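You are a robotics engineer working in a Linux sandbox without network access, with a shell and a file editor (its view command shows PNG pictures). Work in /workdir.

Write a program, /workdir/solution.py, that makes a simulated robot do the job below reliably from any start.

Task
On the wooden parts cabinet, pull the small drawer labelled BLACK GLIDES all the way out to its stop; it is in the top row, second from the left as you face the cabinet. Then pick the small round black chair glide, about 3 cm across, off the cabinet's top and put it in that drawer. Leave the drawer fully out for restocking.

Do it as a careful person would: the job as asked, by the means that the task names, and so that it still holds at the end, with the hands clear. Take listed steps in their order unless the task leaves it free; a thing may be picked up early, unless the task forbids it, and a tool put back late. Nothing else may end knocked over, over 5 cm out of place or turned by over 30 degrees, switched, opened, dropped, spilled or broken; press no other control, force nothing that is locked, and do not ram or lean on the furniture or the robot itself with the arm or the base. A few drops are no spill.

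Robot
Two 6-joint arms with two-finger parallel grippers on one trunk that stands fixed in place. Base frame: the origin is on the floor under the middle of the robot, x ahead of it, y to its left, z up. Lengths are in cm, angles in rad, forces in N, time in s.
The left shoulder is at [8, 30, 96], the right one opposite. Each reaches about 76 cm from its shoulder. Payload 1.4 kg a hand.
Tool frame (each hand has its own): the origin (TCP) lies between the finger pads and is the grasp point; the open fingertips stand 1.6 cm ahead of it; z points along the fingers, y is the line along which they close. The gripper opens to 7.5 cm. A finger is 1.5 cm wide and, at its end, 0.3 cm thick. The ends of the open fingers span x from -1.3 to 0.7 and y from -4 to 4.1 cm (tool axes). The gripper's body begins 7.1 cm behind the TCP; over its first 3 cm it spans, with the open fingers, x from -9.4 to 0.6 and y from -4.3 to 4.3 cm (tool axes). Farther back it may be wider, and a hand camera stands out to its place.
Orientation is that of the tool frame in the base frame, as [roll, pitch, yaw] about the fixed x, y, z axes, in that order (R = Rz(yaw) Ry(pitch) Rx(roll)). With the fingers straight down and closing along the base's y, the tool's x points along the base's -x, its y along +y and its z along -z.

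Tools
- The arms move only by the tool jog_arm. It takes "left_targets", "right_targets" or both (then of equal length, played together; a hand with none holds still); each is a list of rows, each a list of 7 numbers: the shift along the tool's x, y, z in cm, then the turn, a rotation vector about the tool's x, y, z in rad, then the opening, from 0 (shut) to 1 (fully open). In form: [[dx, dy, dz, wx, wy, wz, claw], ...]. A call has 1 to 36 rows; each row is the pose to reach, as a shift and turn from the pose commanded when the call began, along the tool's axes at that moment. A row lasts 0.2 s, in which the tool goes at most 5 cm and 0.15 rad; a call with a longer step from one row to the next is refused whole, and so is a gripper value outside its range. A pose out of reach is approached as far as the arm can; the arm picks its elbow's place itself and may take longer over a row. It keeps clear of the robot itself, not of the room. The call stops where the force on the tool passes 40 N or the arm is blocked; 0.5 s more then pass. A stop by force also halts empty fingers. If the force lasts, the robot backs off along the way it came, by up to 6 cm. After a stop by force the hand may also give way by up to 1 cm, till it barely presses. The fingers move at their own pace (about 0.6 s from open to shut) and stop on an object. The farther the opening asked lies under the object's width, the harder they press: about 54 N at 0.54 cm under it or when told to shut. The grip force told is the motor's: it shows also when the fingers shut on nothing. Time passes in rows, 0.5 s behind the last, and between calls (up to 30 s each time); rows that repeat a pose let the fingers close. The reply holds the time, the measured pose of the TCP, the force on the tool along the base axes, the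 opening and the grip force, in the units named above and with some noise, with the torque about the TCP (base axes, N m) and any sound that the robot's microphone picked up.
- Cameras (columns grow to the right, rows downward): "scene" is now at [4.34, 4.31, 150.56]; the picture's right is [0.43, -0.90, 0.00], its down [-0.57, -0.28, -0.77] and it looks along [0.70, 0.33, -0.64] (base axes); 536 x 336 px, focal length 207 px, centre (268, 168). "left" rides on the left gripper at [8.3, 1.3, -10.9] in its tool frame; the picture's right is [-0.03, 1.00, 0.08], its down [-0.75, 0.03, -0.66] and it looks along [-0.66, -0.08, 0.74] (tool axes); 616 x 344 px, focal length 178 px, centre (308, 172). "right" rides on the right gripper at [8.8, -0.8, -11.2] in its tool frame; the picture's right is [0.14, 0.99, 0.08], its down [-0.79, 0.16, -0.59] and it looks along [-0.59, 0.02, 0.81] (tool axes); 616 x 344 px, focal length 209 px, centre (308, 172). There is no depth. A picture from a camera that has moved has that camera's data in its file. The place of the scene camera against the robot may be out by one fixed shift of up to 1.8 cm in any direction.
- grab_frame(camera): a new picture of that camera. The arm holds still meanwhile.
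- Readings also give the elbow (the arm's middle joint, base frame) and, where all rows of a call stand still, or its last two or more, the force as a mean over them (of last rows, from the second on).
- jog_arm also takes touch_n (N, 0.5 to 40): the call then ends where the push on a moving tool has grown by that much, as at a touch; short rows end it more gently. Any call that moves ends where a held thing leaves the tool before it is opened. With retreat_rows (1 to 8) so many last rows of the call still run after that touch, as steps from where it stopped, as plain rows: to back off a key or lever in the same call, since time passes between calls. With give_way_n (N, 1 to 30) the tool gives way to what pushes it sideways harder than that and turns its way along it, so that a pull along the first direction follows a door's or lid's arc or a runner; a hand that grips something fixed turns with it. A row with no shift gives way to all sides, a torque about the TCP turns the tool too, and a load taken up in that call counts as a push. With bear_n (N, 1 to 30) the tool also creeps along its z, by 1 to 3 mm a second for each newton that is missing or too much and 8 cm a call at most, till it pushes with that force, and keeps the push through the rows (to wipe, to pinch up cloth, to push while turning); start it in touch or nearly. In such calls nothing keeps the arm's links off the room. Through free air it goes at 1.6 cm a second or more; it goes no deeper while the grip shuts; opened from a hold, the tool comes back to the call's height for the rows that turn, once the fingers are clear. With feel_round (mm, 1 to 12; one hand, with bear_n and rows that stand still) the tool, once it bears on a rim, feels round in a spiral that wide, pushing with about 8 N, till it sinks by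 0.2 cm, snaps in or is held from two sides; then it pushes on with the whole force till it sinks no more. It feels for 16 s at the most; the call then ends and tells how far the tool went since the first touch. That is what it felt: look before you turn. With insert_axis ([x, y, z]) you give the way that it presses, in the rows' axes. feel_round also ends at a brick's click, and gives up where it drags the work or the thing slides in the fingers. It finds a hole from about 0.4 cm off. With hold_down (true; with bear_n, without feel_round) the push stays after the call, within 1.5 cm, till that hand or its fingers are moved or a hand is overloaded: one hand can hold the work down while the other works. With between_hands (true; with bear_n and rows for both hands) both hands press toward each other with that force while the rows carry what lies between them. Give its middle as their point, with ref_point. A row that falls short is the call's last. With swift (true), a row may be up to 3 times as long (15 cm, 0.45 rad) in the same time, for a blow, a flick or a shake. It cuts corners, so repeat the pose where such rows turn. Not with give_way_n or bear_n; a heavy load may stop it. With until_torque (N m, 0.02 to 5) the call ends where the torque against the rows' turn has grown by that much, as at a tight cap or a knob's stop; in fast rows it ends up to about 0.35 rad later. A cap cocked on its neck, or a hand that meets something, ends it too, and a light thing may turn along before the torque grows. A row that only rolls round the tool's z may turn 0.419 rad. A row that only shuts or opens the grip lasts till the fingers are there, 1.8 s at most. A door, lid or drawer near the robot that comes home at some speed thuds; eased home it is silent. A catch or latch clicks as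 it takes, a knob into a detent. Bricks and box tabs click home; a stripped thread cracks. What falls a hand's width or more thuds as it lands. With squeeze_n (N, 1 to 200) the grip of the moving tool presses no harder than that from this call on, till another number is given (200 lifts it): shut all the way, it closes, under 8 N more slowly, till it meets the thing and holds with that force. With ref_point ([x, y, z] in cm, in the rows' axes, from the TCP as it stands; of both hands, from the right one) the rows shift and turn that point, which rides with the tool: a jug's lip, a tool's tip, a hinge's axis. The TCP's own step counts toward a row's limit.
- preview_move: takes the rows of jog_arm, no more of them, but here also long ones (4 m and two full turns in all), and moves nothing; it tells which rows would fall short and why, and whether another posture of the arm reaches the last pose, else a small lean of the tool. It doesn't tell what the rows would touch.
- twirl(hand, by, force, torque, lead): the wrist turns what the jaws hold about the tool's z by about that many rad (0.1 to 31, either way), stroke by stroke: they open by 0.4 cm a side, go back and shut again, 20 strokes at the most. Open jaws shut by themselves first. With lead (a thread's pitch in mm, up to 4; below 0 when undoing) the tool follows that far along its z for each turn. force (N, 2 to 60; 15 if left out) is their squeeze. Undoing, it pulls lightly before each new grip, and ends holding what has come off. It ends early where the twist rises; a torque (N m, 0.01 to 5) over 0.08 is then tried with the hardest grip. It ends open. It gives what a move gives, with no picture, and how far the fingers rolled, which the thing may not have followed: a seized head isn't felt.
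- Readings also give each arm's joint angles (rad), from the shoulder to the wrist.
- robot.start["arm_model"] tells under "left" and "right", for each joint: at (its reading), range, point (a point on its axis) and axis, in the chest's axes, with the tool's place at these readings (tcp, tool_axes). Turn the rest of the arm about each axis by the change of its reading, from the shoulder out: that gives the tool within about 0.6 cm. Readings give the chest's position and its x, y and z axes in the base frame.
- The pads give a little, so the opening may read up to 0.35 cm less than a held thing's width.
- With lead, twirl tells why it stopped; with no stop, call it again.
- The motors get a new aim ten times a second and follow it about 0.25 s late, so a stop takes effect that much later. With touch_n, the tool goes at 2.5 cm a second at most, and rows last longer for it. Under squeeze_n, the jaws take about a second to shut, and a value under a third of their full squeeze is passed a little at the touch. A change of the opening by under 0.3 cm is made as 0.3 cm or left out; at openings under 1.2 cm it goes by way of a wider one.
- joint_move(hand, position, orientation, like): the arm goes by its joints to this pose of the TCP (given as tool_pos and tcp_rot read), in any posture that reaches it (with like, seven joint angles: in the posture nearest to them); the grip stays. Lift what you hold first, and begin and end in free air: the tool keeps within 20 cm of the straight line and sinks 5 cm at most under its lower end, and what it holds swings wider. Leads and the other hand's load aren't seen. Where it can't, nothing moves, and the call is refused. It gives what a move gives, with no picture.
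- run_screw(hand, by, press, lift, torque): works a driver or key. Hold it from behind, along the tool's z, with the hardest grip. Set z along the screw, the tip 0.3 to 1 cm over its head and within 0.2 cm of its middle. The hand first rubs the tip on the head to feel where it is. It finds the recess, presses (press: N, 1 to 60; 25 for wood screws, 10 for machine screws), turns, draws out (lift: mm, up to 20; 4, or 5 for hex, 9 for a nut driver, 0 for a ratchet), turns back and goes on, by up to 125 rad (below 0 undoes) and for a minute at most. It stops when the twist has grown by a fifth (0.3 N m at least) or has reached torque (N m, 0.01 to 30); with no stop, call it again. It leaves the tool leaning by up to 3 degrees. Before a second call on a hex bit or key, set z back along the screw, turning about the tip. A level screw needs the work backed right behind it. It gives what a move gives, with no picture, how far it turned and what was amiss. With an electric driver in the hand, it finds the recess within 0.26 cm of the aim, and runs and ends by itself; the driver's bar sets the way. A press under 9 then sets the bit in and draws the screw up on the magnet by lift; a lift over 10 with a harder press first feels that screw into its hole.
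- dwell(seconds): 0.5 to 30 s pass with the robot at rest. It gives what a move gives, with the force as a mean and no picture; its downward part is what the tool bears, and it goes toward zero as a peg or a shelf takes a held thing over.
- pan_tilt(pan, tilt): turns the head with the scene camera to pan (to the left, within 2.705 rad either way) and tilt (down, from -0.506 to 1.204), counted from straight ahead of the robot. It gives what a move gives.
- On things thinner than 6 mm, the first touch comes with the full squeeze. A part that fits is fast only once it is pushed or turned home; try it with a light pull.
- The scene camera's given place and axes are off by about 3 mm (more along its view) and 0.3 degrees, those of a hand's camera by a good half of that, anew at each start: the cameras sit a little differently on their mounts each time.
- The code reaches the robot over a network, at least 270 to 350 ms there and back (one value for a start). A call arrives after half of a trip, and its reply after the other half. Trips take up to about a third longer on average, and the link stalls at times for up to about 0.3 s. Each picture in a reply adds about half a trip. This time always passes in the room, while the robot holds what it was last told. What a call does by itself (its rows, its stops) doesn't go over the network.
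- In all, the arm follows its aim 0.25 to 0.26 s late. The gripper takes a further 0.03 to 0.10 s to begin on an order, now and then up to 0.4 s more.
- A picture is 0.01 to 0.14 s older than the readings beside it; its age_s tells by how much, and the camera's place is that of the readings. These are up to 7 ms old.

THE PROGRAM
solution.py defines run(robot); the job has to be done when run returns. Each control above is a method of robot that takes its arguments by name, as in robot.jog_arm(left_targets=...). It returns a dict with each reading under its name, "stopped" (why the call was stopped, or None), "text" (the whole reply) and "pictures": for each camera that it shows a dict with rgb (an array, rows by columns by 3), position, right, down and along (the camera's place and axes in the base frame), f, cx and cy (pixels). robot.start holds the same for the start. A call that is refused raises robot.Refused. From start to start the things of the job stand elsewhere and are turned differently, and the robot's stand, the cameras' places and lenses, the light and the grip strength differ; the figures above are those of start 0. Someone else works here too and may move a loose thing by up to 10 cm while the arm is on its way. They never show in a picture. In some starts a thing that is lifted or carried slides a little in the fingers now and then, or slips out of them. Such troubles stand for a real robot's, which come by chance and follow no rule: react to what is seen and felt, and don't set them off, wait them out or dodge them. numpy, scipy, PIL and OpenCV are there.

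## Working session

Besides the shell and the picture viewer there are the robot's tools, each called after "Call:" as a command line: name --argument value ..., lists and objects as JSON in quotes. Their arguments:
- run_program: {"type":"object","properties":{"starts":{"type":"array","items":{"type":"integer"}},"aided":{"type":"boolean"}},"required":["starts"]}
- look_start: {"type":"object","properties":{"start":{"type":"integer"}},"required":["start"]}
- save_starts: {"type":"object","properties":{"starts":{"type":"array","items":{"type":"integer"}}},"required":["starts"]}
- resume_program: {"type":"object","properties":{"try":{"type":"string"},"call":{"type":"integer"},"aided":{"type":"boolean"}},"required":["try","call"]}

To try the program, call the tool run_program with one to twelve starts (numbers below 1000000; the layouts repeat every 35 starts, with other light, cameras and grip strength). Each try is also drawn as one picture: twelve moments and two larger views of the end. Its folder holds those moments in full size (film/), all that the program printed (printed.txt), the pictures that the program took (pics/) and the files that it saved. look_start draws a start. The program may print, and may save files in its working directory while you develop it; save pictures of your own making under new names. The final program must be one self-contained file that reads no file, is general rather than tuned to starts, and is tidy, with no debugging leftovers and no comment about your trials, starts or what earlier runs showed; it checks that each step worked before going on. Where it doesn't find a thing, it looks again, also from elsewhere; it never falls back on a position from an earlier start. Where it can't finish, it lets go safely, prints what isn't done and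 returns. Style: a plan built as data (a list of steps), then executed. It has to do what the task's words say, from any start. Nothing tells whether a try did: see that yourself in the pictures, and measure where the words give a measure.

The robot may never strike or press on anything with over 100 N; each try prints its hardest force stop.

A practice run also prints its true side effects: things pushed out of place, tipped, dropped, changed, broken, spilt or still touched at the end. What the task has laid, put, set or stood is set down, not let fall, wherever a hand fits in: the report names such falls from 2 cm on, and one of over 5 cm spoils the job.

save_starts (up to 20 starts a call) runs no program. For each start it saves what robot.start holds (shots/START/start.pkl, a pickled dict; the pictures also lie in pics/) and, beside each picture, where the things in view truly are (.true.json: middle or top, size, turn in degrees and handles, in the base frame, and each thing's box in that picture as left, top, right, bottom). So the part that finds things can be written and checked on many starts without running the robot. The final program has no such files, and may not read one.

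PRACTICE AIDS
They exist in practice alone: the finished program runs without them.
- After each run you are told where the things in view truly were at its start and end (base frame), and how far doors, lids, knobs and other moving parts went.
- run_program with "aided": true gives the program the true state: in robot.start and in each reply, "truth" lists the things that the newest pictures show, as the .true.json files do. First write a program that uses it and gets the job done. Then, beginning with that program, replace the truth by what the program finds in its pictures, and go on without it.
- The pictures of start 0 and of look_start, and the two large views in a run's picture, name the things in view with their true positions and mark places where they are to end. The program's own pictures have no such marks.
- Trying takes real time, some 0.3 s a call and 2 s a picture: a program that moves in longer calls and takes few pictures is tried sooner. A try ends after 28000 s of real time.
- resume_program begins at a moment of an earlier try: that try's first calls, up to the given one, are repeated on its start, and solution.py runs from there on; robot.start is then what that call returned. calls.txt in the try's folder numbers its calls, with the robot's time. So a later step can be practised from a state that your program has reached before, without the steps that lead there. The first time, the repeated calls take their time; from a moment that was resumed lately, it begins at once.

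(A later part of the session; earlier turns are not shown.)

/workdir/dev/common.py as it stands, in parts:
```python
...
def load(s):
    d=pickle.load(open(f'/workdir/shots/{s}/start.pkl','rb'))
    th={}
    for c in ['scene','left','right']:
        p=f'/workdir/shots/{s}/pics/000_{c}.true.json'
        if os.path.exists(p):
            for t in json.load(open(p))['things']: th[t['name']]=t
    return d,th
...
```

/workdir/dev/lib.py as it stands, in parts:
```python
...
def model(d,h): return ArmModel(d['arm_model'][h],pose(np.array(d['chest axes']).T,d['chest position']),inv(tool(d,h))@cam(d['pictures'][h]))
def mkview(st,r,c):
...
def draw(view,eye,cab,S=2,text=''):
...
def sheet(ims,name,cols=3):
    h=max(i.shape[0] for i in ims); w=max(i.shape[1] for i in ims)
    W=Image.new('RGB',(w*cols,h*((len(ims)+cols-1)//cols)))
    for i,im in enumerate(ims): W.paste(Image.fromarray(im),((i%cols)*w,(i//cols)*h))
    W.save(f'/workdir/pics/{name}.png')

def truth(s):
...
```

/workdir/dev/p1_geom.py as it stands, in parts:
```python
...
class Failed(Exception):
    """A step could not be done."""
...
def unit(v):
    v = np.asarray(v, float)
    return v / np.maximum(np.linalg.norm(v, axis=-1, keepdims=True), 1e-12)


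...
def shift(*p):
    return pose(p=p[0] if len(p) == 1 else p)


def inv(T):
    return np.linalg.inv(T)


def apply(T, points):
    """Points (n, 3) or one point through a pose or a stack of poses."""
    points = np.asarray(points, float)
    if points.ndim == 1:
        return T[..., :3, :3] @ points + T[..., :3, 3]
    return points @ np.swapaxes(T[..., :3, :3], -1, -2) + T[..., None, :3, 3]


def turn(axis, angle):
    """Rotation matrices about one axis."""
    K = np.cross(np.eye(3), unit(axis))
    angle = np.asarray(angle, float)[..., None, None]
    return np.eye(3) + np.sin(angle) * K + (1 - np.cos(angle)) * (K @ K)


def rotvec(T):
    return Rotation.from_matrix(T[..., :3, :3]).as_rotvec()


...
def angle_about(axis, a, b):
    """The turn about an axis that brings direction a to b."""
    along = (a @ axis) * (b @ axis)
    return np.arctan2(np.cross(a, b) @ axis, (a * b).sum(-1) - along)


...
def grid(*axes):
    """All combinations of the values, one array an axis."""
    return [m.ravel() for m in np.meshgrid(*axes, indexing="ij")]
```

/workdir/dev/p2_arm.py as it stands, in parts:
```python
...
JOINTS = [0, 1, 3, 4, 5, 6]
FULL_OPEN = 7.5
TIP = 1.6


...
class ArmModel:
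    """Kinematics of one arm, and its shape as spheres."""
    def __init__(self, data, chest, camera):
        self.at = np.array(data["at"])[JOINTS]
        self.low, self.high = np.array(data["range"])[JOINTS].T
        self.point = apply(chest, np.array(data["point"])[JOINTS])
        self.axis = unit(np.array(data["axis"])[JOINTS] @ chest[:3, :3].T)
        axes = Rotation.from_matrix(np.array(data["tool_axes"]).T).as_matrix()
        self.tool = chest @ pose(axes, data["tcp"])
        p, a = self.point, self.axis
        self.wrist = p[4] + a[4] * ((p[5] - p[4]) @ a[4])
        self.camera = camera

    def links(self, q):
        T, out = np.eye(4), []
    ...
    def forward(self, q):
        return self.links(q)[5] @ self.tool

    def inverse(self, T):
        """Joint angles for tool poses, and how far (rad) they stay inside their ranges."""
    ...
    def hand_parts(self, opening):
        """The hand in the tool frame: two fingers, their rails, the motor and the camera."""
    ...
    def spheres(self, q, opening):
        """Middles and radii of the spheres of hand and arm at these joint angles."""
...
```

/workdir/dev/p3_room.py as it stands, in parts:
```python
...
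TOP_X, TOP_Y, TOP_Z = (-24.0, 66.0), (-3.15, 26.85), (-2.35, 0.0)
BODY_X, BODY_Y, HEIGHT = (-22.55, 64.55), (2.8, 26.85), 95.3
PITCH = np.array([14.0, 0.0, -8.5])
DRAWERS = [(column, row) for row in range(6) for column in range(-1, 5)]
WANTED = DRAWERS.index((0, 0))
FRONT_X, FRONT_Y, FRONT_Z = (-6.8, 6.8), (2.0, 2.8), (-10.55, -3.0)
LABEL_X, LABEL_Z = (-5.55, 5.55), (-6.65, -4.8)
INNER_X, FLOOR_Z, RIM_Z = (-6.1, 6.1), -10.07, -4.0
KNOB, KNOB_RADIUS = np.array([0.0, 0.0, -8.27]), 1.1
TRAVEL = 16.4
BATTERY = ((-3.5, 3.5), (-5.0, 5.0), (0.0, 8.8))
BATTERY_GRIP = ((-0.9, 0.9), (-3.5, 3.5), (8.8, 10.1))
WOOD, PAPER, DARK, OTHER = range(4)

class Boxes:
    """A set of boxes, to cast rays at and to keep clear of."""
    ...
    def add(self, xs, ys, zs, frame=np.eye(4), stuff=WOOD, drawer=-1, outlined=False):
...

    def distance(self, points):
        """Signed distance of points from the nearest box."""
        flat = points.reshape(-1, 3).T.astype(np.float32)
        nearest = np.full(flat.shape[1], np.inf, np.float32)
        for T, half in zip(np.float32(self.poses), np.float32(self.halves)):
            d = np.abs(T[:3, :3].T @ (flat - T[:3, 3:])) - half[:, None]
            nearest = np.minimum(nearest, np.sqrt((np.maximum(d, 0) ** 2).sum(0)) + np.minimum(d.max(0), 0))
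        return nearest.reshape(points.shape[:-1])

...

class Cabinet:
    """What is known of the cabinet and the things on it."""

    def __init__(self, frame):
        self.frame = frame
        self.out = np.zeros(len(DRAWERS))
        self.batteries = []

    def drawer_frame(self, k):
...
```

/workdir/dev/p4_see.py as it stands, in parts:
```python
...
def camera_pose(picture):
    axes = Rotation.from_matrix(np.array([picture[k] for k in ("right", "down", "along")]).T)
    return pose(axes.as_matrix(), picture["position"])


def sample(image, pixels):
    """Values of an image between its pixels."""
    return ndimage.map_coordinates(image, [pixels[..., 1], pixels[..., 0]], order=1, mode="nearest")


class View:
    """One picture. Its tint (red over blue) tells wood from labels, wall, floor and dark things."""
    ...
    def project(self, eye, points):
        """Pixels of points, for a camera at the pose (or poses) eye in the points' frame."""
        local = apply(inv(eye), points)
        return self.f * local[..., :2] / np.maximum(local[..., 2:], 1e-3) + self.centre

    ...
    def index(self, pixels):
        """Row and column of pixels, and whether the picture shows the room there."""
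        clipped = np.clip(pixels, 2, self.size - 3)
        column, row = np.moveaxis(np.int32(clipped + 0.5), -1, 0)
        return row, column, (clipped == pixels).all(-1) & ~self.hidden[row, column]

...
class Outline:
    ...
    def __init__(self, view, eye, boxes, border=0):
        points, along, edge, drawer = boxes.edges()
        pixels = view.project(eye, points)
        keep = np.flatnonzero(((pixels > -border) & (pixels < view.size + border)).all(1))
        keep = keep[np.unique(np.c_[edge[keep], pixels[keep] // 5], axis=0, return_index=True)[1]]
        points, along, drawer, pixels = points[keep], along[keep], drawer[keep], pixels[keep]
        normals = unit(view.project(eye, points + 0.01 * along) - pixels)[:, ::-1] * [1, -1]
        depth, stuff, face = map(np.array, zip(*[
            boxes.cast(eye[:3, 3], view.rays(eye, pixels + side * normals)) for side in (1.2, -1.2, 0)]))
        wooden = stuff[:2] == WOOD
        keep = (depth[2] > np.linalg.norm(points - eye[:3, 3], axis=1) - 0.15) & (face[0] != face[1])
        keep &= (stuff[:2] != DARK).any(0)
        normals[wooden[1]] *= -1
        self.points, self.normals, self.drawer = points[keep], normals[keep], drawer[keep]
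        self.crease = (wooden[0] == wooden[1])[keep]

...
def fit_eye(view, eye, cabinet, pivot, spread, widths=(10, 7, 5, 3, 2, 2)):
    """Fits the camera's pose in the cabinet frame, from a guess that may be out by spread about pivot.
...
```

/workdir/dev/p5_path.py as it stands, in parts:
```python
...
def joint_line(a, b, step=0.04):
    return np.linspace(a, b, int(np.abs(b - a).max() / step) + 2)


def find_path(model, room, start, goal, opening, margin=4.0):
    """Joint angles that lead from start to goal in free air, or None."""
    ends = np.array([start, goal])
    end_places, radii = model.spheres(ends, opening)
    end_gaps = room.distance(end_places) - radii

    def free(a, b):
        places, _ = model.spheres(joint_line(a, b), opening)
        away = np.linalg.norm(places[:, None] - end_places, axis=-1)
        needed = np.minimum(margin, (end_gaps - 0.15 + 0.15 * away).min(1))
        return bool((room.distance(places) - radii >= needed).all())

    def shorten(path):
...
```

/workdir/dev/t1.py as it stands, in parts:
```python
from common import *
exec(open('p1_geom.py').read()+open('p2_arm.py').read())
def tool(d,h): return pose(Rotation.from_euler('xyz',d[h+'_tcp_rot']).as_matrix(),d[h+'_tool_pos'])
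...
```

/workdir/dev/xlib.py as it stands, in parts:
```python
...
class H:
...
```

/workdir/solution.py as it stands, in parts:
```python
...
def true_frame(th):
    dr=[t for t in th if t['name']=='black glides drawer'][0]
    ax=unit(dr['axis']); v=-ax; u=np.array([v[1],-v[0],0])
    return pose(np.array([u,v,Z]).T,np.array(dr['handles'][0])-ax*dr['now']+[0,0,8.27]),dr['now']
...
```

View /workdir/pics/a.png

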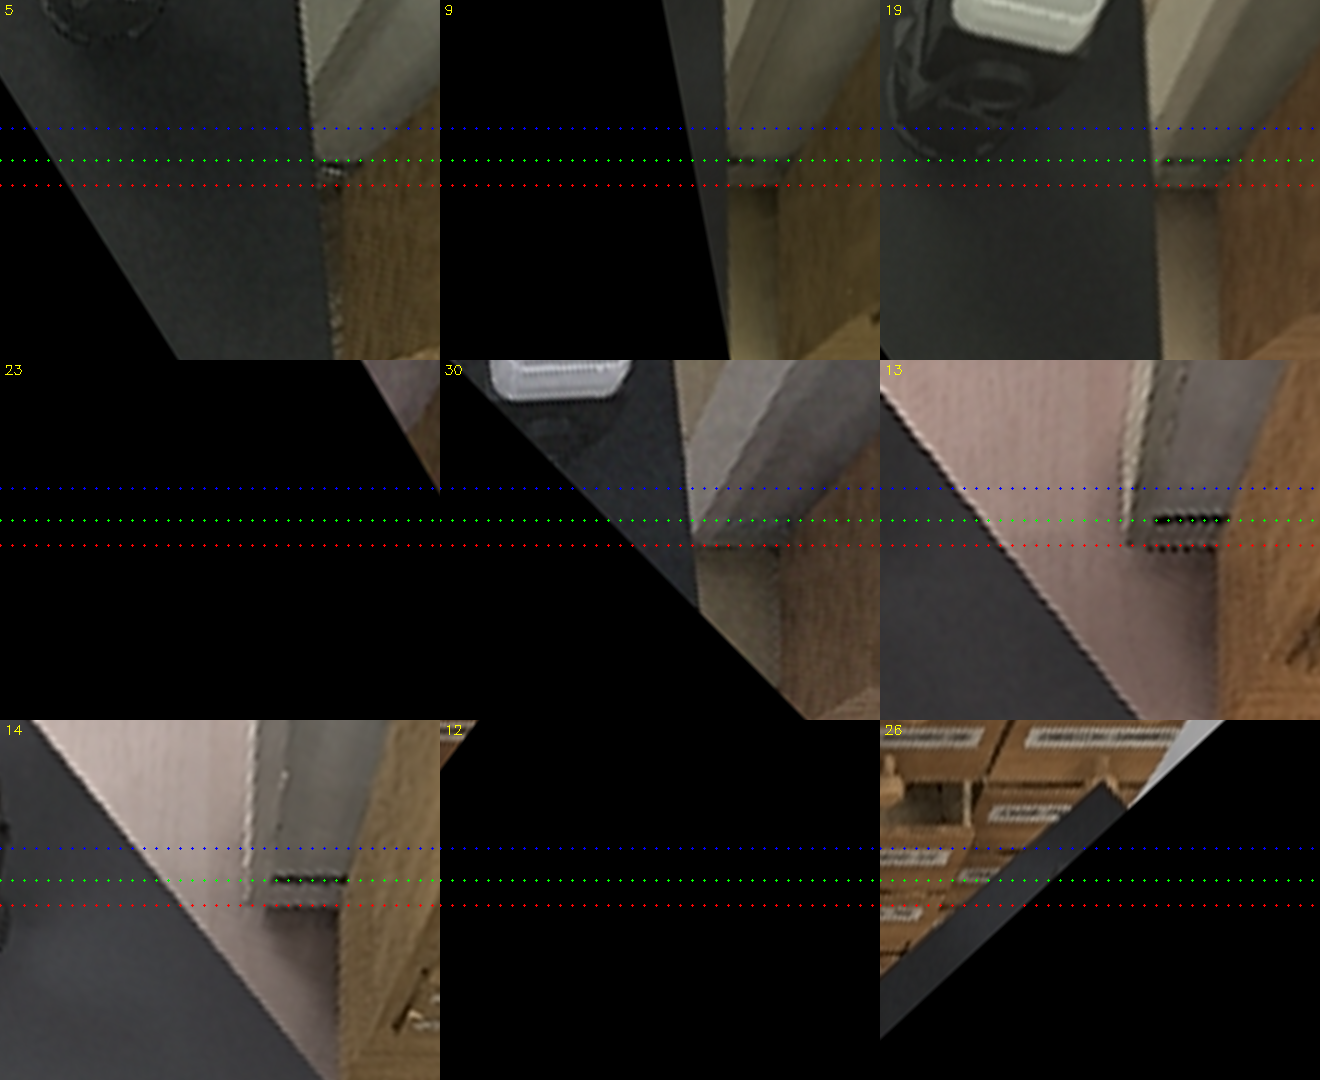

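```bash
cd /workdir/dev && cat o6.txt | head -40; python3 - <<'E'
from lib import *
d,th=load(0); m=model(d,'left'); print(m.low,m.high,m.at); print(m.point.round(1)); print(m.axis.round(2)); print(m.wrist)
print(angle_about(m.axis[1],m.point[2]-m.point[1],m.point[3]-m.point[2]))
for s in range(35):
    d,th=load(s); print(s,d['left_tool_pos'],d['right_tool_pos'],np.round(d['left_tcp_rot'],1),model(d,'left').camera[:3,3].round(1),round(d['pictures']['left']['f']),round(d['pictures']['right']['f']),d['head pan, tilt']) if s in (0,5,9,12,19,23,24,26,30,14) else 0
E
```

```text
7 left 0.93 [-0.76  1.03 -1.38] [-0.8  1.3  1.3] 0.0
7 left 0.99 [-0.52  0.87 -1.48] [-1.4  1.   1. ] 0.0
7 left 0.97 [-0.5   0.81 -1.57] [-1.8  0.8  1.2] 0.0
7 left 0.97 [-0.79  1.17 -1.44] [-0.9  1.3  1.4] 11.86
7 left 0.93 [-0.78  1.17 -1.06] [-0.1  1.6  1.4] 16.5
7 left 0.96 [-0.7   0.91 -1.14] [0.3 1.8 1.2] 16.55
7 left 0.86 [-1.23 -0.39 -0.85] [-2.   2.   3.3] 16.4
0 right 0.98 [-0.26 -0.14  0.34] [ 2.6 -0.4  3.4] 0.0
2 right 0.99 [-0.25  0.    0.14] [0.  0.7 2.4] 2.62
3 right 0.97 [-0.19 -0.23  0.11] [-1.3  0.9  0.2] 2.53
6 right 0.98 [ 0.35 -0.06  0.3 ] [ 4.2  0.  -4.8] 2.98
7 right 0.99 [ 0.24 -0.17  0.15] [-0.2 -0.6  1.4] 0.0
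8 right 0.97 [-0.25 -0.31  0.24] [ 0.2  1.2 -0.9] 2.85
11 right 0.98 [-0.39 -0.13  0.33] [-2.3  1.7 -1.5] 3.0
15 right 0.92 [-0.04 -0.15  0.15] [0.2 0.1 0.2] 0.0
16 right 0.91 [ 0.2  -0.31  0.04] [-1.1 -1.7 -0.2] 0.0
17 right 0.99 [-0.05  0.1   0.2 ] [-0.5  0.3  3.1] 0.0
22 right 0.89 [-0.16  0.08 -0.24] [-1.7 -0.2  2.1] 3.22
27 right 0.98 [ 0.03  0.08 -0.11] [-1.2 -0.8 -2.1] 0.0
29 right 0.98 [-0.27 -0.58  0.44] [-1.9 -0.   1.9] 2.9
31 right 0.99 [-0.05 -0.09  0.39] [ 2.1  0.5 -2.7] 3.1
32 right 0.99 [-0.17 -0.09  0.08] [ 3.5 -0.4 -2. ] 0.0
33 right 0.96 [0.06 0.03 0.23] [ 1.7 -2.  -1.3] 0.0
34 right 0.85 [-0.13 -0.14  0.38] [ 3.1  0.3 -1.5] 2.72
0 left 0.87 [-0.2   0.37 -0.01] [ 2.8 -0.3 -2.5] 0.0
1 left 0.97 [-0.28  0.29  0.13] [ 1.6 -0.9 -2.2] 0.0
3 left 0.95 [-0.01 -0.18  0.37] [-2.5  0.5  1. ] 2.6
4 left 0.92 [-0.32  0.33  0.57] [-3.3  1.9 -1.1] 0.0
7 left 0.94 [ 0.06 -0.06  0.23] [-3.4  1.2  3.1] 0.0
8 left 0.95 [ 0.28 -0.26  0.14] [-0.  -0.1  1.1] 2.95
16 left 0.91 [-0.34 -0.27  0.19] [ 0.4 -1.1  0.7] 0.0
21 left 0.95 [-0.16  0.7  -0.1 ] [ 0.1  2.1 -0.1] 0.0
22 left 0.98 [0.13 0.05 0.11] [-3.1 -0.2 -3.3] 3.2
28 left 0.91 [ 0.21  0.32 -0.16] [ 1.9 -2.2  2.6] 0.0
9 left 0.88 [-0.1  -0.19  0.71] [ 1.4 -2.9  2. ] 0.0
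5 left 0.83 [-0.24  0.18 -0.42] [-0.3  1.7 -0.6] 0.0
[-2.58309 -1.53589  0.03491 -1.53589  0.03491 -2.05949] [3.01942 2.05949 3.05433 1.53589 3.10669 2.05949] [ 7.00000e-04  1.36140e-01  2.06158e+00  9.50160e-01  1.57848e+00
 -3.32000e-03]
[[  6.   30.   91.9]
 [  8.   30.   96. ]
 [ 11.6  30.  122.2]
 [ 34.9  30.  112.6]
 [ 38.8  30.  105.2]
 [ 34.9  30.  101.7]]
[[ 0.    0.   -1.  ]
 [ 0.    1.    0.  ]
 [ 0.    1.    0.  ]
 [ 0.    1.    0.  ]
 [ 1.   -0.   -0.01]
 [ 0.01 -0.01  1.  ]]
[ 34.88289813  29.98276997 105.23572116]
1.8217752563459448
0 [30.36, 30.11, 88.65] [39.61, -30.29, 88.44] [ 3.1 -0.   3.1] [  8.2   1.2 -10.9] 178 209 [0.449, 0.689]
5 [39.82, 29.96, 103.61] [39.77, -29.78, 88.43] [3.1 0.5 3.1] [  8.6   0.9 -10.9] 186 211 [0.466, 0.813]
9 [49.28, 29.63, 103.47] [39.8, -29.7, 88.45] [-3.1  0.5  3.1] [  8.2   0.4 -11.2] 178 179 [0.166, 0.768]
12 [30.52, 30.0, 103.3] [23.69, -46.33, 103.44] [-3.1 -0.  -3.1] [  8.1   0.7 -10.9] 205 173 [0.202, 0.721]
14 [23.8, 46.08, 103.39] [39.84, -29.89, 88.42] [-3.1  0.  -3.1] [  7.8   0.5 -10.9] 192 175 [0.501, 0.845]
19 [30.03, 24.33, 88.52] [39.62, -30.06, 88.4] [-3.1  0.   3.1] [  8.5   0.8 -11. ] 207 195 [0.557, 0.918]
23 [16.06, 53.82, 88.47] [39.79, -30.07, 88.44] [-3.1  0.  -3.1] [  8.    0.6 -10.9] 188 173 [0.597, 0.482]
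24 [23.84, 46.18, 103.45] [39.77, -30.01, 88.45] [3.1 0.  3.1] [  8.1   1.1 -11.1] 190 196 [0.812, 0.829]
26 [31.15, 30.08, 103.31] [23.82, -46.2, 103.44] [3.1 0.  3.1] [  8.1   0.2 -10.8] 201 197 [0.019, 0.867]
30 [30.59, 30.0, 88.52] [39.81, -29.81, 88.43] [3.1 0.  3.1] [  7.9   0.4 -11.2] 205 194 [0.674, 0.672]
```

```bash
cd /workdir/dev && python3 - <<'E'
import re
s=open('p2_arm.py').read()
s=s.replace("""        self.camera = camera

    def links""","""        self.low[2] = self.at[2] - angle_about(a[1], p[2] - p[1], p[3] - p[2]) + 0.15
        self.camera = camera

    def links""")
s=s.replace("TIP = 1.6\n","PAD = np.array([-0.4, 0.0, 0.6])\n")
open('p2_arm.py','w').write(s)

s=open('p3_room.py').read()
s=s.replace("INNER_X, FLOOR_Z, RIM_Z = (-6.1, 6.1), -10.07, -4.0","INNER_X, FLOOR_Z, RIM_Z = (-6.15, 6.15), -10.07, -3.5")
s=s.replace("KNOB, KNOB_RADIUS = np.array([0.0, 0.0, -8.27]), 1.1\nTRAVEL = 16.4\n","KNOB = np.array([0.0, 0.0, -8.27])\nTRAVEL, AJAR = 16.4, 3.3\n")
s=re.sub(r"BATTERY = .*\nBATTERY_GRIP = .*\n","WALL_Y = 28.0\nBATTERY_BODY, BATTERY_HEIGHT = 8.2, 10.1\n",s)
s=s.replace("WOOD, PAPER, DARK, OTHER = range(4)","WOOD, PAPER, OTHER = range(3)")
s=s[:s.index("class Cabinet:")]+'''class Clutter:
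    """Where on the top batteries may stand: a map that pictures whittle down."""

    CELL, CORNER = 0.25, np.array([TOP_X[0], TOP_Y[0]]) - 10

    def __init__(self):
        x, y = np.meshgrid(np.arange(self.CORNER[0], TOP_X[1] + 10, self.CELL),
                           np.arange(self.CORNER[1], TOP_Y[1] + 10, self.CELL))
        self.cells = np.stack([x, y, 0 * x], -1)
        self.keep((x > TOP_X[0]) & (x < TOP_X[1]) & (y > TOP_Y[0] - 2) & (y < TOP_Y[1]))

    def keep(self, taken):
        self.taken = taken
        outside, inside = (cv2.distanceTransform(np.uint8(m), cv2.DIST_L2, 5) for m in (~taken, taken))
        self.apart = self.CELL * (outside - inside)

    def carve(self, view, eye, solid):
        """Frees the cells over which the picture shows something else than a battery."""
        pixels = view.project(eye, self.cells[self.taken][:, None] + np.outer(np.linspace(0.4, BATTERY_BODY, 5), Z))
        row, column, shown = view.index(pixels)
        taken = self.taken.copy()
        taken[self.taken] = ~(shown & ~solid[row, column]).any(1)
        self.keep(ndimage.binary_opening(ndimage.binary_fill_holes(taken), iterations=2))

    def distance(self, points):
        aside = sample(self.apart, (points[..., :2] - self.CORNER) / self.CELL)
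        over = np.maximum(points[..., 2] - BATTERY_HEIGHT, -points[..., 2])
        return np.hypot(np.maximum(aside, 0), np.maximum(over, 0)) + np.minimum(np.maximum(aside, over), 0)


class Cabinet:
    """What is known of the cabinet: its frame in the base frame, how far its drawers are out, what stands on it."""

    def __init__(self, frame):
        self.frame = frame
        self.out = np.zeros(len(DRAWERS))
        self.clutter = Clutter()

    def drawer_frame(self, k):
        column, row = DRAWERS[k]
        return shift(PITCH * [column, 0, row] - self.out[k] * Y)

    def looks(self):
        """The boxes that a camera sees."""
        boxes = Boxes().add(TOP_X, TOP_Y, TOP_Z, outlined=True)
        boxes.add(BODY_X, BODY_Y, (-HEIGHT, TOP_Z[0]), outlined=True)
        for k in range(len(DRAWERS)):
            frame = self.drawer_frame(k)
            boxes.add(LABEL_X, (FRONT_Y[0] - 0.01,) * 2, LABEL_Z, frame, PAPER, k, True)
            boxes.add(*KNOB_BOX, frame @ shift(KNOB))
            if k == WANTED:
                add_tray(boxes, self.out[k])
            else:
                boxes.add(FRONT_X, (FRONT_Y[0], 20), FRONT_Z, frame)
        return boxes

    def solids(self, out):
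        """The boxes to keep clear of, with the wanted drawer that far out.

        The faces that things lie on are lowered a little, since the fingertips go down to them.
        """
        boxes = Boxes().add(TOP_X, TOP_Y, (TOP_Z[0], -LEEWAY)).add(BODY_X, BODY_Y, (-HEIGHT, TOP_Z[0]))
        add_tray(boxes, out, FLOOR_Z - LEEWAY)
        fronts, knobs = (FRONT_Y[0] - AJAR, BODY_Y[0]), (KNOB_BOX[1][0] - AJAR, BODY_Y[0])
        boxes.add(BODY_X, fronts, (-HEIGHT, FRONT_Z[1] + PITCH[2]))
        boxes.add(BODY_X, knobs, (-HEIGHT, KNOB[2] + KNOB_BOX[2][1] + PITCH[2]))
        for side, end in zip((-1, 1), BODY_X):
            boxes.add((side * (PITCH[0] - FRONT_X[1]), end), fronts, FRONT_Z)
            boxes.add(KNOB_BOX[0], knobs, KNOB_BOX[2], shift(KNOB + side * PITCH[0] * X))
        boxes.add((-300, 300), (WALL_Y, WALL_Y + 60), (-HEIGHT, 150))
        boxes.add((-40, TOP_X[0] - 3), (TOP_Y[1], WALL_Y + 5), (-HEIGHT, 150))
        boxes.add((5, 90), (WALL_Y - 5, WALL_Y + 5), (20, 150))
        base = inv(self.frame)
        return boxes.add((-30, 16), (-40, 40), (0, 89.3), base).add((-20, 10), (-11, 11), (89, 170), base)


def add_tray(boxes, out, floor=FLOOR_Z):
    """The wanted drawer, as a front, a floor and two sides."""
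    frame, length = shift(-out * Y), (FRONT_Y[1], FRONT_Y[1] + 20)
    boxes.add(FRONT_X, FRONT_Y, FRONT_Z, frame, drawer=WANTED, outlined=out > 8)
    boxes.add(INNER_X, length, (floor - 0.4, floor), frame)
    for side in (-1, 1):
        boxes.add(side * (INNER_X[1] + np.array([0, 0.4])), length, (FLOOR_Z - 0.4, RIM_Z), frame)


'''
s=s.replace("TRAVEL, AJAR","KNOB_BOX = (-1.1, 1.1), (-0.7, 0.9), (-1.1, 1.1)\nTRAVEL, AJAR").replace("WALL_Y = 28.0\n","WALL_Y = 28.0\nLEEWAY = 0.6\n")
open('p3_room.py','w').write(s)
s=open('p4_see.py').read()
s=s.replace("        keep &= (stuff[:2] != DARK).any(0)\n","")
open('p4_see.py','w').write(s)
s=open('p5_path.py').read()
s=s.replace("def find_path(model, room,","def find_path(model, distance,").replace("room.distance(","distance(")
open('p5_path.py','w').write(s)
E
cat > p6_robot.py <<'E'
# ---------------------------------------------------------------- moving

FOLDED = np.array([0.0, -0.5, 2.0, 1.15, np.pi / 2, 0.0])
GUARD_N = 12


def between(a, b, step, turn_step=0.1):
    """Poses on the straight way from a to b, without a."""
    move, spin = b[:3, 3] - a[:3, 3], rotvec(b @ inv(a))
    n = int(max(np.linalg.norm(move) / step, np.linalg.norm(spin) / turn_step)) + 1
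    share = np.arange(1, n + 1)[:, None] / n
    return pose(Rotation.from_rotvec(share * spin).as_matrix() @ a[:3, :3], a[:3, 3] + share * move)


def thin_out(poses, step, turn_step):
    """Of a dense run of poses, those that lie about a row apart."""
    kept = [poses[0]]
    for T in poses[1:-1]:
        change = inv(kept[-1]) @ T
        if np.linalg.norm(change[:3, 3]) > step or np.linalg.norm(rotvec(change)) > turn_step:
            kept.append(T)
    return np.array(kept[1:] + [poses[-1]])


class Arm:
    """One arm. Poses are those of the true tool in the cabinet frame, unless called readings."""

    def __init__(self, job, side):
        self.job, self.side = job, side
        start = job.readings
        chest = pose(np.array(start["chest axes"]).T, start["chest position"])
        camera = inv(self.reading) @ camera_pose(start["pictures"][side])
        self.model = ArmModel(start["arm_model"][side], chest, camera)
        self.lens = View(start["pictures"][side], self.parts(side))
        self.rest = self.reading
        self.error = np.eye(4)
        self.opening = self.width

    def read(self, name):
        return np.array(self.job.readings[f"{self.side}_{name}"], float)

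    @property
    def reading(self):
        return pose(Rotation.from_euler("xyz", self.read("tcp_rot")).as_matrix(), self.read("tool_pos"))

    @property
    def joints(self):
        return self.read("joint angles")[JOINTS]

    @property
    def width(self):
        return float(self.read("width"))

    @property
    def pose(self):
        T = inv(self.job.cabinet.frame) @ self.reading
        return pose(self.error[:3, :3] @ T[:3, :3], T[:3, 3] + self.error[:3, 3])

    def reading_for(self, T):
        R, p = self.error[:3, :3].T @ T[..., :3, :3], T[..., :3, 3] - self.error[:3, 3]
        return self.job.cabinet.frame @ pose(R, p)

    def parts(self, camera):
        """The spheres of this arm that may hide the room from a camera."""
        if camera == self.side:
            return [np.c_[apply(self.reading, part[:, :3]), part[:, 3] + 0.45]
                    for part in self.model.hand_parts(self.width)[:4]]
        places, radii = self.model.spheres(self.joints, self.width)
        return list(np.c_[places, radii + 1.5][:, None])

    def look(self, near=False):
        """Takes a picture, and learns from it where the hand truly is. Near: it was last seen close by."""
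        view, cabinet, tool = self.job.view(self.side), self.job.cabinet, self.pose
        spread = np.repeat([0.4, 0.02] if near else [1.2, 0.055], 3)
        widths = (5, 3, 2, 2) if near else (10, 7, 5, 3, 2, 2)
        eye, quality = fit_eye(view, tool @ self.model.camera, cabinet, tool[:3, 3], spread, widths)
        if quality < 0.5:
            raise Failed(f"the {self.side} camera doesn't show the cabinet where it is expected")
        seen, read = eye @ inv(self.model.camera), inv(cabinet.frame) @ self.reading
        self.error = pose(seen[:3, :3] @ read[:3, :3].T, seen[:3, 3] - read[:3, 3])
        return view, eye

    def room(self, out=None):
        """A function that tells how far points are from all that this arm must not touch."""
        cabinet = self.job.cabinet
        boxes = cabinet.solids(cabinet.out[WANTED] if out is None else out)
        if out is None:
            boxes.add(*KNOB_BOX, cabinet.drawer_frame(WANTED) @ shift(KNOB))
        for other in self.job.arms:
            if other is not self:
                places, radii = other.model.spheres(other.joints, other.width)
                span = np.c_[(places - radii[:, None]).min(0), (places + radii[:, None]).max(0)]
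                boxes.add(*span, inv(cabinet.frame))
        return lambda points: np.minimum(boxes.distance(points), cabinet.clutter.distance(points))

    def posture(self, poses):
        return self.model.inverse(self.job.cabinet.frame @ poses)

    def ease(self, poses, opening, room):
        """How well the arm can take these poses: 1 or more with room to spare, below 0 not at all."""
        q, spare = self.posture(poses)
        ease = np.minimum(spare / 0.25, 1.5)
        able = ease > 0.3
        if able.any():
            places, radii = self.model.spheres(q[able], opening)
            places = apply(inv(self.job.cabinet.frame), places)
            wanted = LEEWAY + 0.07 * np.linalg.norm(places - poses[able][:, None, :3, 3], axis=-1)
            ease[able] = np.minimum(ease[able], ((room(places) - radii) / wanted).min(-1))
        return ease

    def follow(self, readings, pressing=False, **options):
        """Plays poses, given as readings. Tells whether they were played to the end."""
        for first in range(0, len(readings), 36):
            part = readings[first:first + 36]
            change = inv(self.rest) @ part
            rows = np.c_[change[:, :3, 3], rotvec(change), np.full(len(part), min(self.opening / FULL_OPEN, 1))]
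            reply = self.job.call("jog_arm", **{f"{self.side}_targets": rows.tolist()}, **options)
            self.rest = part[-1] if pressing and not reply["stopped"] else self.reading
            if reply["stopped"]:
                return False
        return True

    def move(self, target, step=1.5, **options):
        return self.follow(between(self.rest, self.reading_for(target), step), **options)

    def creep(self, target, **options):
        """Moves slowly, and stops at a touch."""
        return self.move(target, 0.5, touch_n=GUARD_N, **options)

    def miss(self, target):
        return np.linalg.norm(self.pose[:3, 3] - target[:3, 3])

    def arrive(self, target, within=0.5):
        """Creeps to a pose, and makes up for what the soft joints leave."""
        for _ in range(3):
            self.creep(target)
            if self.miss(target) < 0.2:
                break
        if self.miss(target) > within:
            raise Failed(f"the {self.side} hand was held up {self.miss(target):.1f} cm from its aim")

    def grip(self, opening, **options):
        self.opening = opening
        self.follow(np.array([self.rest] * 3), pressing=True, **options)

    def travel(self, goal):
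        """Goes to joint angles through free air."""
        room, frame = self.room(), shift(self.error[:3, 3]) @ inv(self.job.cabinet.frame)
        path = find_path(self.model, lambda points: room(apply(frame, points)), self.joints, goal, self.width)
        if path is None:
            raise Failed(f"there is no free way for the {self.side} arm")
        poses = self.model.forward(np.vstack([joint_line(a, b, 0.005) for a, b in zip(path, path[1:])]))
        done = self.follow(thin_out(poses @ inv(poses[0]) @ self.rest, 3.2, 0.11))
        self.error = shift(self.error[:3, 3] / 2)
        if not done or np.abs(self.joints - goal).max() > 0.2:
            raise Failed(f"the {self.side} arm was held up on its way")


E
cat > p7_choose.py <<'E'
# ---------------------------------------------------------------- choosing poses

FACING = np.array([-Z, -X, Y]).T
DOWN = np.diag([-1.0, 1.0, -1.0])
KNOB_OPENING, GLIDE_OPENING = 4.4, 4.8
LEAST_EASE = 0.3


def degrees(*span):
    return np.radians(np.arange(*span))


def sift(arm, tests, opening):
    """The least ease of each candidate over pairs of poses and room. Hopeless ones are dropped early."""
    ease = np.full(len(tests[0][0]), np.inf)
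    for poses, room in tests:
        alive = ease > LEAST_EASE
        ease[alive] = np.minimum(ease[alive], arm.ease(poses[alive], opening, room))
    return ease


def merit(ease, cost):
    return np.where(ease > LEAST_EASE, np.log(np.maximum(ease, LEAST_EASE)) - cost, -np.inf)


def knob_grips(arm, out):
    """Holds on the knob of the shut drawer, and how well each serves to pull it from there to its stop."""
    roll, pitch, lean = grid(degrees(-180, 180, 10), degrees(-50, 51, 5), degrees(-16, 17, 8))
    grips = pose(turn(Y, roll) @ FACING @ turn(Y, pitch) @ turn(X, lean), KNOB) @ shift(-PAD)
    tests = [(shift(-y * Y) @ grips, arm.room(min(y, TRAVEL))) for y in (TRAVEL + 4, out, (out + TRAVEL) / 2)]
    return grips, merit(sift(arm, tests, KNOB_OPENING), 1.2 * pitch ** 2 + 4 * lean ** 2)


def holds_from_above(heading, tilt, lean, places):
    """Poses that have the pads on the axis of a lying glide, and the fingertips just over its foot."""
    R = turn(Z, heading) @ DOWN @ turn(X, lean) @ turn(Y, -tilt)
    tips = np.array([[x, y, 1.6] for x in (-1.1, 0.7) for y in (-2.0, 2.0)])
    lift = 0.25 - (R @ tips.T)[:, 2].min(1)
    return pose(R, places - (R @ PAD) * [1, 1, 0] + lift[:, None] * Z)


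def backed(poses, distance):
    """Poses drawn back from a hold, between straight up and along the fingers."""
    return shift(distance * unit(Z - poses[..., :3, 2])) @ poses


def glide_grips(arm, glide):
    """Holds on the glide where it lies, and their merit."""
    heading, tilt, lean = grid(degrees(0, 360, 7.5), degrees(-25, 61, 5), degrees(-14, 15, 7))
    grips, room = holds_from_above(heading, tilt, lean, glide.place), arm.room()
    ease = sift(arm, [(backed(grips, back), room) for back in (0, 3, 7, 13)], GLIDE_OPENING)
    return grips, merit(ease, 0.6 * (tilt - 0.35) ** 2 + 6 * lean ** 2 + 0.02 * arm.posture(grips)[0][:, 5] ** 2)


def drawer_holds(arm, grip):
    """Poses that set the glide, taken with that grip, on the drawer's floor, and their merit."""
    front = FRONT_Y[1] - arm.job.cabinet.out[WANTED]
    heading, tilt, x, y = grid(degrees(0, 360, 15), degrees(0, 46, 7.5), np.arange(-3, 3.1, 1.0),
                               front + np.arange(3.0, 8.1, 1.0))
    holds, room = holds_from_above(heading, tilt, 0 * tilt, np.c_[x, y, 0 * x + FLOOR_Z]), arm.room()
    ease = sift(arm, [(shift(up * Z) @ holds, room) for up in (0, 4, 8, 13)], 3.8)
    turned = np.abs(arm.posture(holds)[0] - arm.posture(grip)[0]).max(1)
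    return holds, merit(ease, 0.8 * (tilt - np.arcsin(-grip[2, 0])) ** 2 + 0.04 * turned ** 2 + 0.002 * x ** 2)


def viewpoints(arm, middle, span, distance, earlier):
    """Poses from which the hand's camera shows a level patch from above, and their merit.

    Places near those of earlier pictures count less.
    """
    around, slant, roll, far = grid(degrees(0, 360, 30), degrees(6, 43, 12), degrees(0, 360, 20), [0.9, 1.0, 1.15])
    aimed = pose(turn(Z, around) @ turn(Y, slant) @ DOWN @ turn(Z, roll), middle) @ shift(-distance * far[:, None] * Z)
    eyes = aimed @ pose(turn(X, -0.2))
    poses = eyes @ inv(arm.model.camera)
    x, y = grid(np.linspace(-1, 1, 7), np.linspace(-1, 1, 7))
    shown = arm.lens.index(arm.lens.project(eyes, middle + span * np.c_[x, y, 0 * x]))[2].mean(1)
    cost = 3 * (1 - shown) + slant ** 2 + 0.1 * np.abs(arm.posture(poses)[0] - arm.joints).max(1)
    for eye in earlier:
        cost += np.exp(-(np.linalg.norm(eyes[:, :3, 3] - eye[:3, 3], axis=1) / 14) ** 2)
    room = arm.room()
    return poses, merit(arm.ease(poses, FULL_OPEN, lambda points: room(points) - 3.0), cost)


def best_of(arms, candidates, failure):
    """The arm and the pose of greatest merit."""
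    rated = [(arm, *candidates(arm)) for arm in arms]
    arm, poses, merits = max(rated, key=lambda entry: entry[2].max())
    if not np.isfinite(merits.max()):
        raise Failed(failure)
    return arm, poses[merits.argmax()]


E
cat >> lib.py <<'E'
class FakeJob:
    def __init__(s,n):
        d,C,g,B=truth(n); s.readings=dict(d); s.g=g; s.B=B
        if C is None: C=pickle.load(open('/workdir/dev/fits.pkl','rb'))[n][0]
        s.cabinet=Cabinet(C); s.arms=[Arm(s,h) for h in ('left','right')]
    def fold(s):
        for h in ('left','right'): s.readings[h+'_joint angles']=np.insert(FOLDED,2,0)
    def clutter(s):
        c=s.cabinet.clutter; t=c.taken&(c.cells[...,0]>9)
        for x,y,a in s.B: t|=(np.abs((c.cells-[x,y,0])@turn(Z,np.radians(a)))<=[3.7,5.2,1]).all(-1)
        c.keep(t)
E
cat > t11.py <<'E'
from lib import *
import types
for s in eval(sys.argv[1]):
    j=FakeJob(s); t0=time.time(); o=f'{s}'
    for a in j.arms:
        room=a.room(); fr=inv(j.cabinet.frame); P,r=a.model.spheres(FOLDED,7.5); P0,r=a.model.spheres(a.joints,7.5)
        o+=f' g{(room(apply(fr,P0))-r).min():.0f}/{(room(apply(fr,P))-r).min():.0f}'
    j.fold()
    G=np.degrees(grid(degrees(-180, 180, 10), degrees(-50, 51, 5), degrees(-16, 17, 8))).T.round().astype(int)
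    for a in j.arms:
        g,m=knob_grips(a,0); o+=f' K{a.side[0]} {np.exp(m.max()):.2f} {G[m.argmax()] if m.max()>-9 else ""}'
    if j.g is not None:
        j.clutter(); j.cabinet.out[WANTED]=TRAVEL; gl=types.SimpleNamespace(place=j.g[:3]*[1,1,0])
        G=np.degrees(grid(degrees(0, 360, 7.5), degrees(-25, 61, 5), degrees(-14, 15, 7))).T.round().astype(int)
        for a in j.arms:
            g,m=glide_grips(a,gl); o+=f' | G{a.side[0]} {np.exp(m.max()):.2f}'
            if m.max()>-9:
                h,mm=drawer_holds(a,g[m.argmax()]); H=h[mm.argmax()]; o+=f' {G[m.argmax()]} D {np.exp(mm.max()):.2f} {np.degrees(np.arctan2(-H[1,0],-H[0,0])):.0f} {np.degrees(np.arcsin(-H[2,0])):.0f}'
    print(o,round(time.time()-t0),flush=True)
print(j.arms[0].model.forward(FOLDED).round(1))
E
python3 t11.py "[s for s in range(35) if s not in (15,20)]+[50,55]"
```

```text
0 g2/9 g4/4 Kl 0.31 [150 -20   8] Kr 0.25 [-90  -5 -16] | Gl 1.13 [60 40  0] D 0.50 -0 38 | Gr 0.00 0
1 g4/8 g4/4 Kl 0.25 [90 -5 16] Kr 0.25 [90 -5 16] | Gl 1.09 [75 45  0] D 0.64 -0 30 | Gr 0.00 0
2 g6/9 g4/4 Kl 0.00  Kr 0.25 [-90  -5 -16] | Gl 1.04 [45 50  0] D 0.00 -0 -0 | Gr 0.63 [82 60  0] D 0.00 -0 -0 0
3 g3/9 g-4/4 Kl 0.00  Kr 0.00  | Gl 0.60 [53 50 14] D 0.63 -0 38 | Gr 0.00 0
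4 g4/8 g4/4 Kl 0.28 [150 -20   8] Kr 0.00  | Gl 1.09 [53 45  0] D 0.00 -0 -0 | Gr 0.00 0
5 g-3/0 g4/8 Kl 0.00  Kr 0.31 [140 -25   8] | Gl 1.18 [345  30   0] D 0.00 -0 -0 | Gr 0.87 [82 50  0] D 0.00 -0 -0 0
6 g4/4 g-0/4 Kl 0.00  Kr 0.00  | Gl 1.13 [75 40  0] D 0.64 -0 30 | Gr 0.76 [128  50   0] D 0.61 180 38 1
7 g0/9 g1/4 Kl 0.00  Kr 0.00  | Gl 1.16 [75 35  0] D 0.64 -0 38 | Gr 0.00 0
8 g4/8 g1/4 Kl 0.00  Kr 0.00  | Gl 1.16 [75 35  0] D 0.67 -0 30 | Gr 0.00 0
9 g-5/5 g4/9 Kl 0.00  Kr 0.28 [-20  -5  16] | Gl 1.09 [345  45   0] D 0.65 -0 38 | Gr 0.00 0
10 g5/9 g4/4 Kl 0.00  Kr 0.25 [90 -5 16] | Gl 0.96 [38 40  7] D 0.66 -0 38 | Gr 0.00 0
11 g3/9 g4/4 Kl 0.00  Kr 0.26 [90 -5 16] | Gl 1.13 [22 40  0] D 0.65 -0 38 | Gr 1.04 [98 50  0] D 0.48 90 30 0
12 g4/4 g-4/1 Kl 0.25 [-90  -5 -16] Kr 0.00  | Gl 0.00 | Gr 0.00 0
13 g4/7 g4/4 Kl 0.00  Kr 0.25 [90 -5 16] | Gl 1.06 [68 45  0] D 0.47 -0 45 | Gr 0.00 0
14 g-3/6 g4/4 Kl 0.00  Kr 0.25 [90 -5 16] | Gl 0.91 [82 45  7] D 0.64 -0 30 | Gr 0.00 0
16 g2/5 g0/4 Kl 0.00  Kr 0.00  | Gl 1.13 [82 40  0] D 0.65 -0 30 | Gr 0.00 0
17 g-0/7 g-2/4 Kl 0.00  Kr 0.00  | Gl 1.13 [82 40  0] D 0.65 -0 30 | Gr 0.00 0
18 g1/9 g4/4 Kl 0.00  Kr 0.25 [90 -5 16] 0
19 g-3/6 g4/9 Kl 0.00  Kr 0.00  0
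21 g1/8 g4/4 Kl 0.40 [150 -20   8] Kr 0.25 [-90  -5 -16] | Gl 1.09 [53 45  0] D 0.65 -0 30 | Gr 0.00 0
22 g2/5 g-1/4 Kl 0.00  Kr 0.00  | Gl 1.04 [68 50  0] D 0.61 -0 38 | Gr 0.76 [112  50   0] D 0.61 180 38 1
23 g6/8 g4/9 Kl 0.00  Kr 0.00  | Gl 1.09 [ 7 45  0] D 0.47 -0 45 | Gr 0.00 0
24 g-2/1 g4/4 Kl 0.00  Kr 0.00  | Gl 0.17 [ 90  55 -14] D 0.61 -0 38 | Gr 0.00 0
25 g1/9 g4/4 Kl 0.00  Kr 0.25 [90 -5 16] | Gl 1.13 [68 40  0] D 0.66 -0 30 | Gr 0.00 0
26 g4/4 g-4/-1 Kl 0.26 [-90  -5 -16] Kr 0.00  | Gl 0.91 [98 60  0] D 0.45 90 45 | Gr 0.00 0
27 g-1/4 g4/4 Kl 0.00  Kr 0.00  | Gl 0.83 [45 50 -7] D 0.00 -0 -0 | Gr 0.00 0
28 g4/9 g4/4 Kl 0.40 [150 -20   8] Kr 0.00  | Gl 0.98 [38 55  0] D 0.61 -0 38 | Gr 0.00 0
29 g6/9 g4/4 Kl 0.00  Kr 0.26 [90 -5 16] | Gl 1.13 [30 40  0] D 0.00 -0 -0 | Gr 0.00 0
30 g-1/6 g4/9 Kl 0.00  Kr 0.00  | Gl 0.98 [ 7 35 -7] D 0.00 -0 -0 | Gr 0.00 0
31 g9/9 g1/4 Kl 0.00  Kr 0.25 [-90  -5 -16] | Gl 0.98 [68 55  0] D 0.00 -0 -0 | Gr 0.36 [142  60  14] D 0.00 -0 -0 0
32 g6/9 g4/4 Kl 0.00  Kr 0.00  | Gl 1.13 [60 40  0] D 0.65 -0 38 | Gr 0.75 [120  50   0] D 0.60 180 38 1
33 g4/6 g4/4 Kl 0.00  Kr 0.00  | Gl 1.08 [ 0 45  0] D 0.63 -0 30 | Gr 0.00 0
34 g6/9 g2/4 Kl 0.00  Kr 0.00  | Gl 1.13 [68 40  0] D 0.64 -0 38 | Gr 0.76 [112  50   0] D 0.60 180 38 1
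50 g1/4 g1/4 Kl 0.00  Kr 0.00  | Gl 0.00 | Gr 0.00 0
55 g5/4 g4/4 Kl 0.25 [90 -5 16] Kr 0.00  | Gl 0.00 | Gr 0.00 0
[[ -0.9   0.    0.5  26.8]
 [ -0.    1.   -0.   30. ]
 [ -0.5  -0.   -0.9 103.6]
 [  0.    0.    0.    1. ]]
```

```bash
cd /workdir/dev && grep -n "KNOB_Z" ../runs/005_start7/solution.py | head -2; cat > t12.py <<'E'
from lib import *
st,pics=pickle.load(open('../runs/005_start7/log.pkl','rb')); ims=[]
for i in (4,5,7,8):
    r=pics[i][2]; c='left'
    C=true_frame(load(7)[1]); v=mkview(st,r,c); cab=Cabinet(C); m=model(st,c)
    e0=inv(C)@v.pose; T0=e0@inv(m.camera)
    e,q=fit_eye(v,e0,cab,T0[:3,3],[1.2,1.2,1.2,.05,.05,.05])
    T=e@inv(m.camera)
    print(i,round(q,2),T[:3,3].round(2),T[:3,2].round(2),'edge in tool',apply(inv(T),[[-3,-3.15,-2.35],[3,-3.15,-2.35]]).round(2).tolist(),'knob',apply(inv(T),KNOB).round(2))
    ims.append(draw(v,e,cab,1))
for s in range(35):
    d,th=load(s)
    if not th: continue
    Ci=inv(true_frame(th)); o={}
    for t in th.values():
        if t.get('moves')=='slides':
            p=apply(Ci,t['handles'][0]); o[(round(p[0]/14),round((p[2]+8.27)/-8.5))]=t['now']
    print(s,[o.get(k) for k in ((0,0),(0,1),(-1,0),(1,0))],end='; ')
sheet(ims,'a',2)
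E
python3 t12.py
```

```text
170:FRONT_Y, KNOB_Z = 2.3, -8.27
301:            q,mg=m.inverse(C@pose(R,[0,y,KNOB_Z]))
4 0.96 [-0.4  -2.07 -9.85] [-0.01  0.98 -0.2 ] edge in tool [[-7.09, 2.72, -2.56], [-7.16, -3.28, -2.63]] knob [-1.97 -0.39  1.7 ]
5 0.98 [-0.3  -0.57 -9.83] [-0.01  0.98 -0.21] edge in tool [[-6.73, 2.83, -4.06], [-6.8, -3.17, -4.14]] knob [-1.65 -0.28  0.23]
7 0.98 [-0.27 -0.57 -9.83] [-0.01  0.98 -0.21] edge in tool [[-6.74, 2.85, -4.07], [-6.81, -3.15, -4.14]] knob [-1.65 -0.25  0.22]
8 0.95 [-0.15 -0.57 -9.84] [-0.01  0.98 -0.21] edge in tool [[-6.71, 3.01, -4.1], [-6.82, -2.99, -4.14]] knob [-1.66 -0.12  0.22]
0 [0.0, None, 0.0, None]; 1 [2.57, 2.69, 2.58, None]; 2 [2.57, 0.0, 0.0, None]; 3 [2.57, None, 0.0, -0.0]; 4 [2.89, 0.0, 0.0, None]; 5 [3.03, 0.0, 0.0, 0.0]; 6 [3.0, None, 3.1, None]; 7 [0.0, None, 0.0, 0.0]; 8 [2.94, None, 0.0, 0.0]; 9 [0.0, 0.0, 0.0, 0.0]; 10 [0.0, 3.05, 0.0, 0.0]; 11 [3.1, 0.0, 2.6, None]; 12 [0.0, None, None, 0.0]; 13 [0.0, 2.78, 2.63, None]; 14 [0.0, 0.0, 0.0, 0.0]; 15 [0.0, None, 0.0, 2.65]; 16 [0.0, None, 3.09, 3.01]; 17 [0.0, None, 0.0, 0.0]; 19 [2.68, 0.0, 0.0, None]; 20 [2.59, None, 0.0, None]; 21 [0.0, 2.56, None, None]; 22 [3.16, None, 0.0, 0.0]; 23 [2.78, None, 3.27, None]; 24 [0.0, 0.0, 0.0, 0.0]; 25 [0.0, 0.0, 0.0, None]; 26 [2.78, None, None, None]; 27 [0.0, 0.0, 0.0, None]; 28 [0.0, 2.71, 2.97, None]; 29 [2.93, 0.0, 2.99, 0.0]; 30 [0.0, 0.0, 0.0, None]; 31 [3.14, 0.0, None, 0.0]; 32 [0.0, None, 2.55, 2.59]; 33 [0.0, 2.89, 3.19, 0.0]; 34 [2.8, None, 3.11, 0.0]; 
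```

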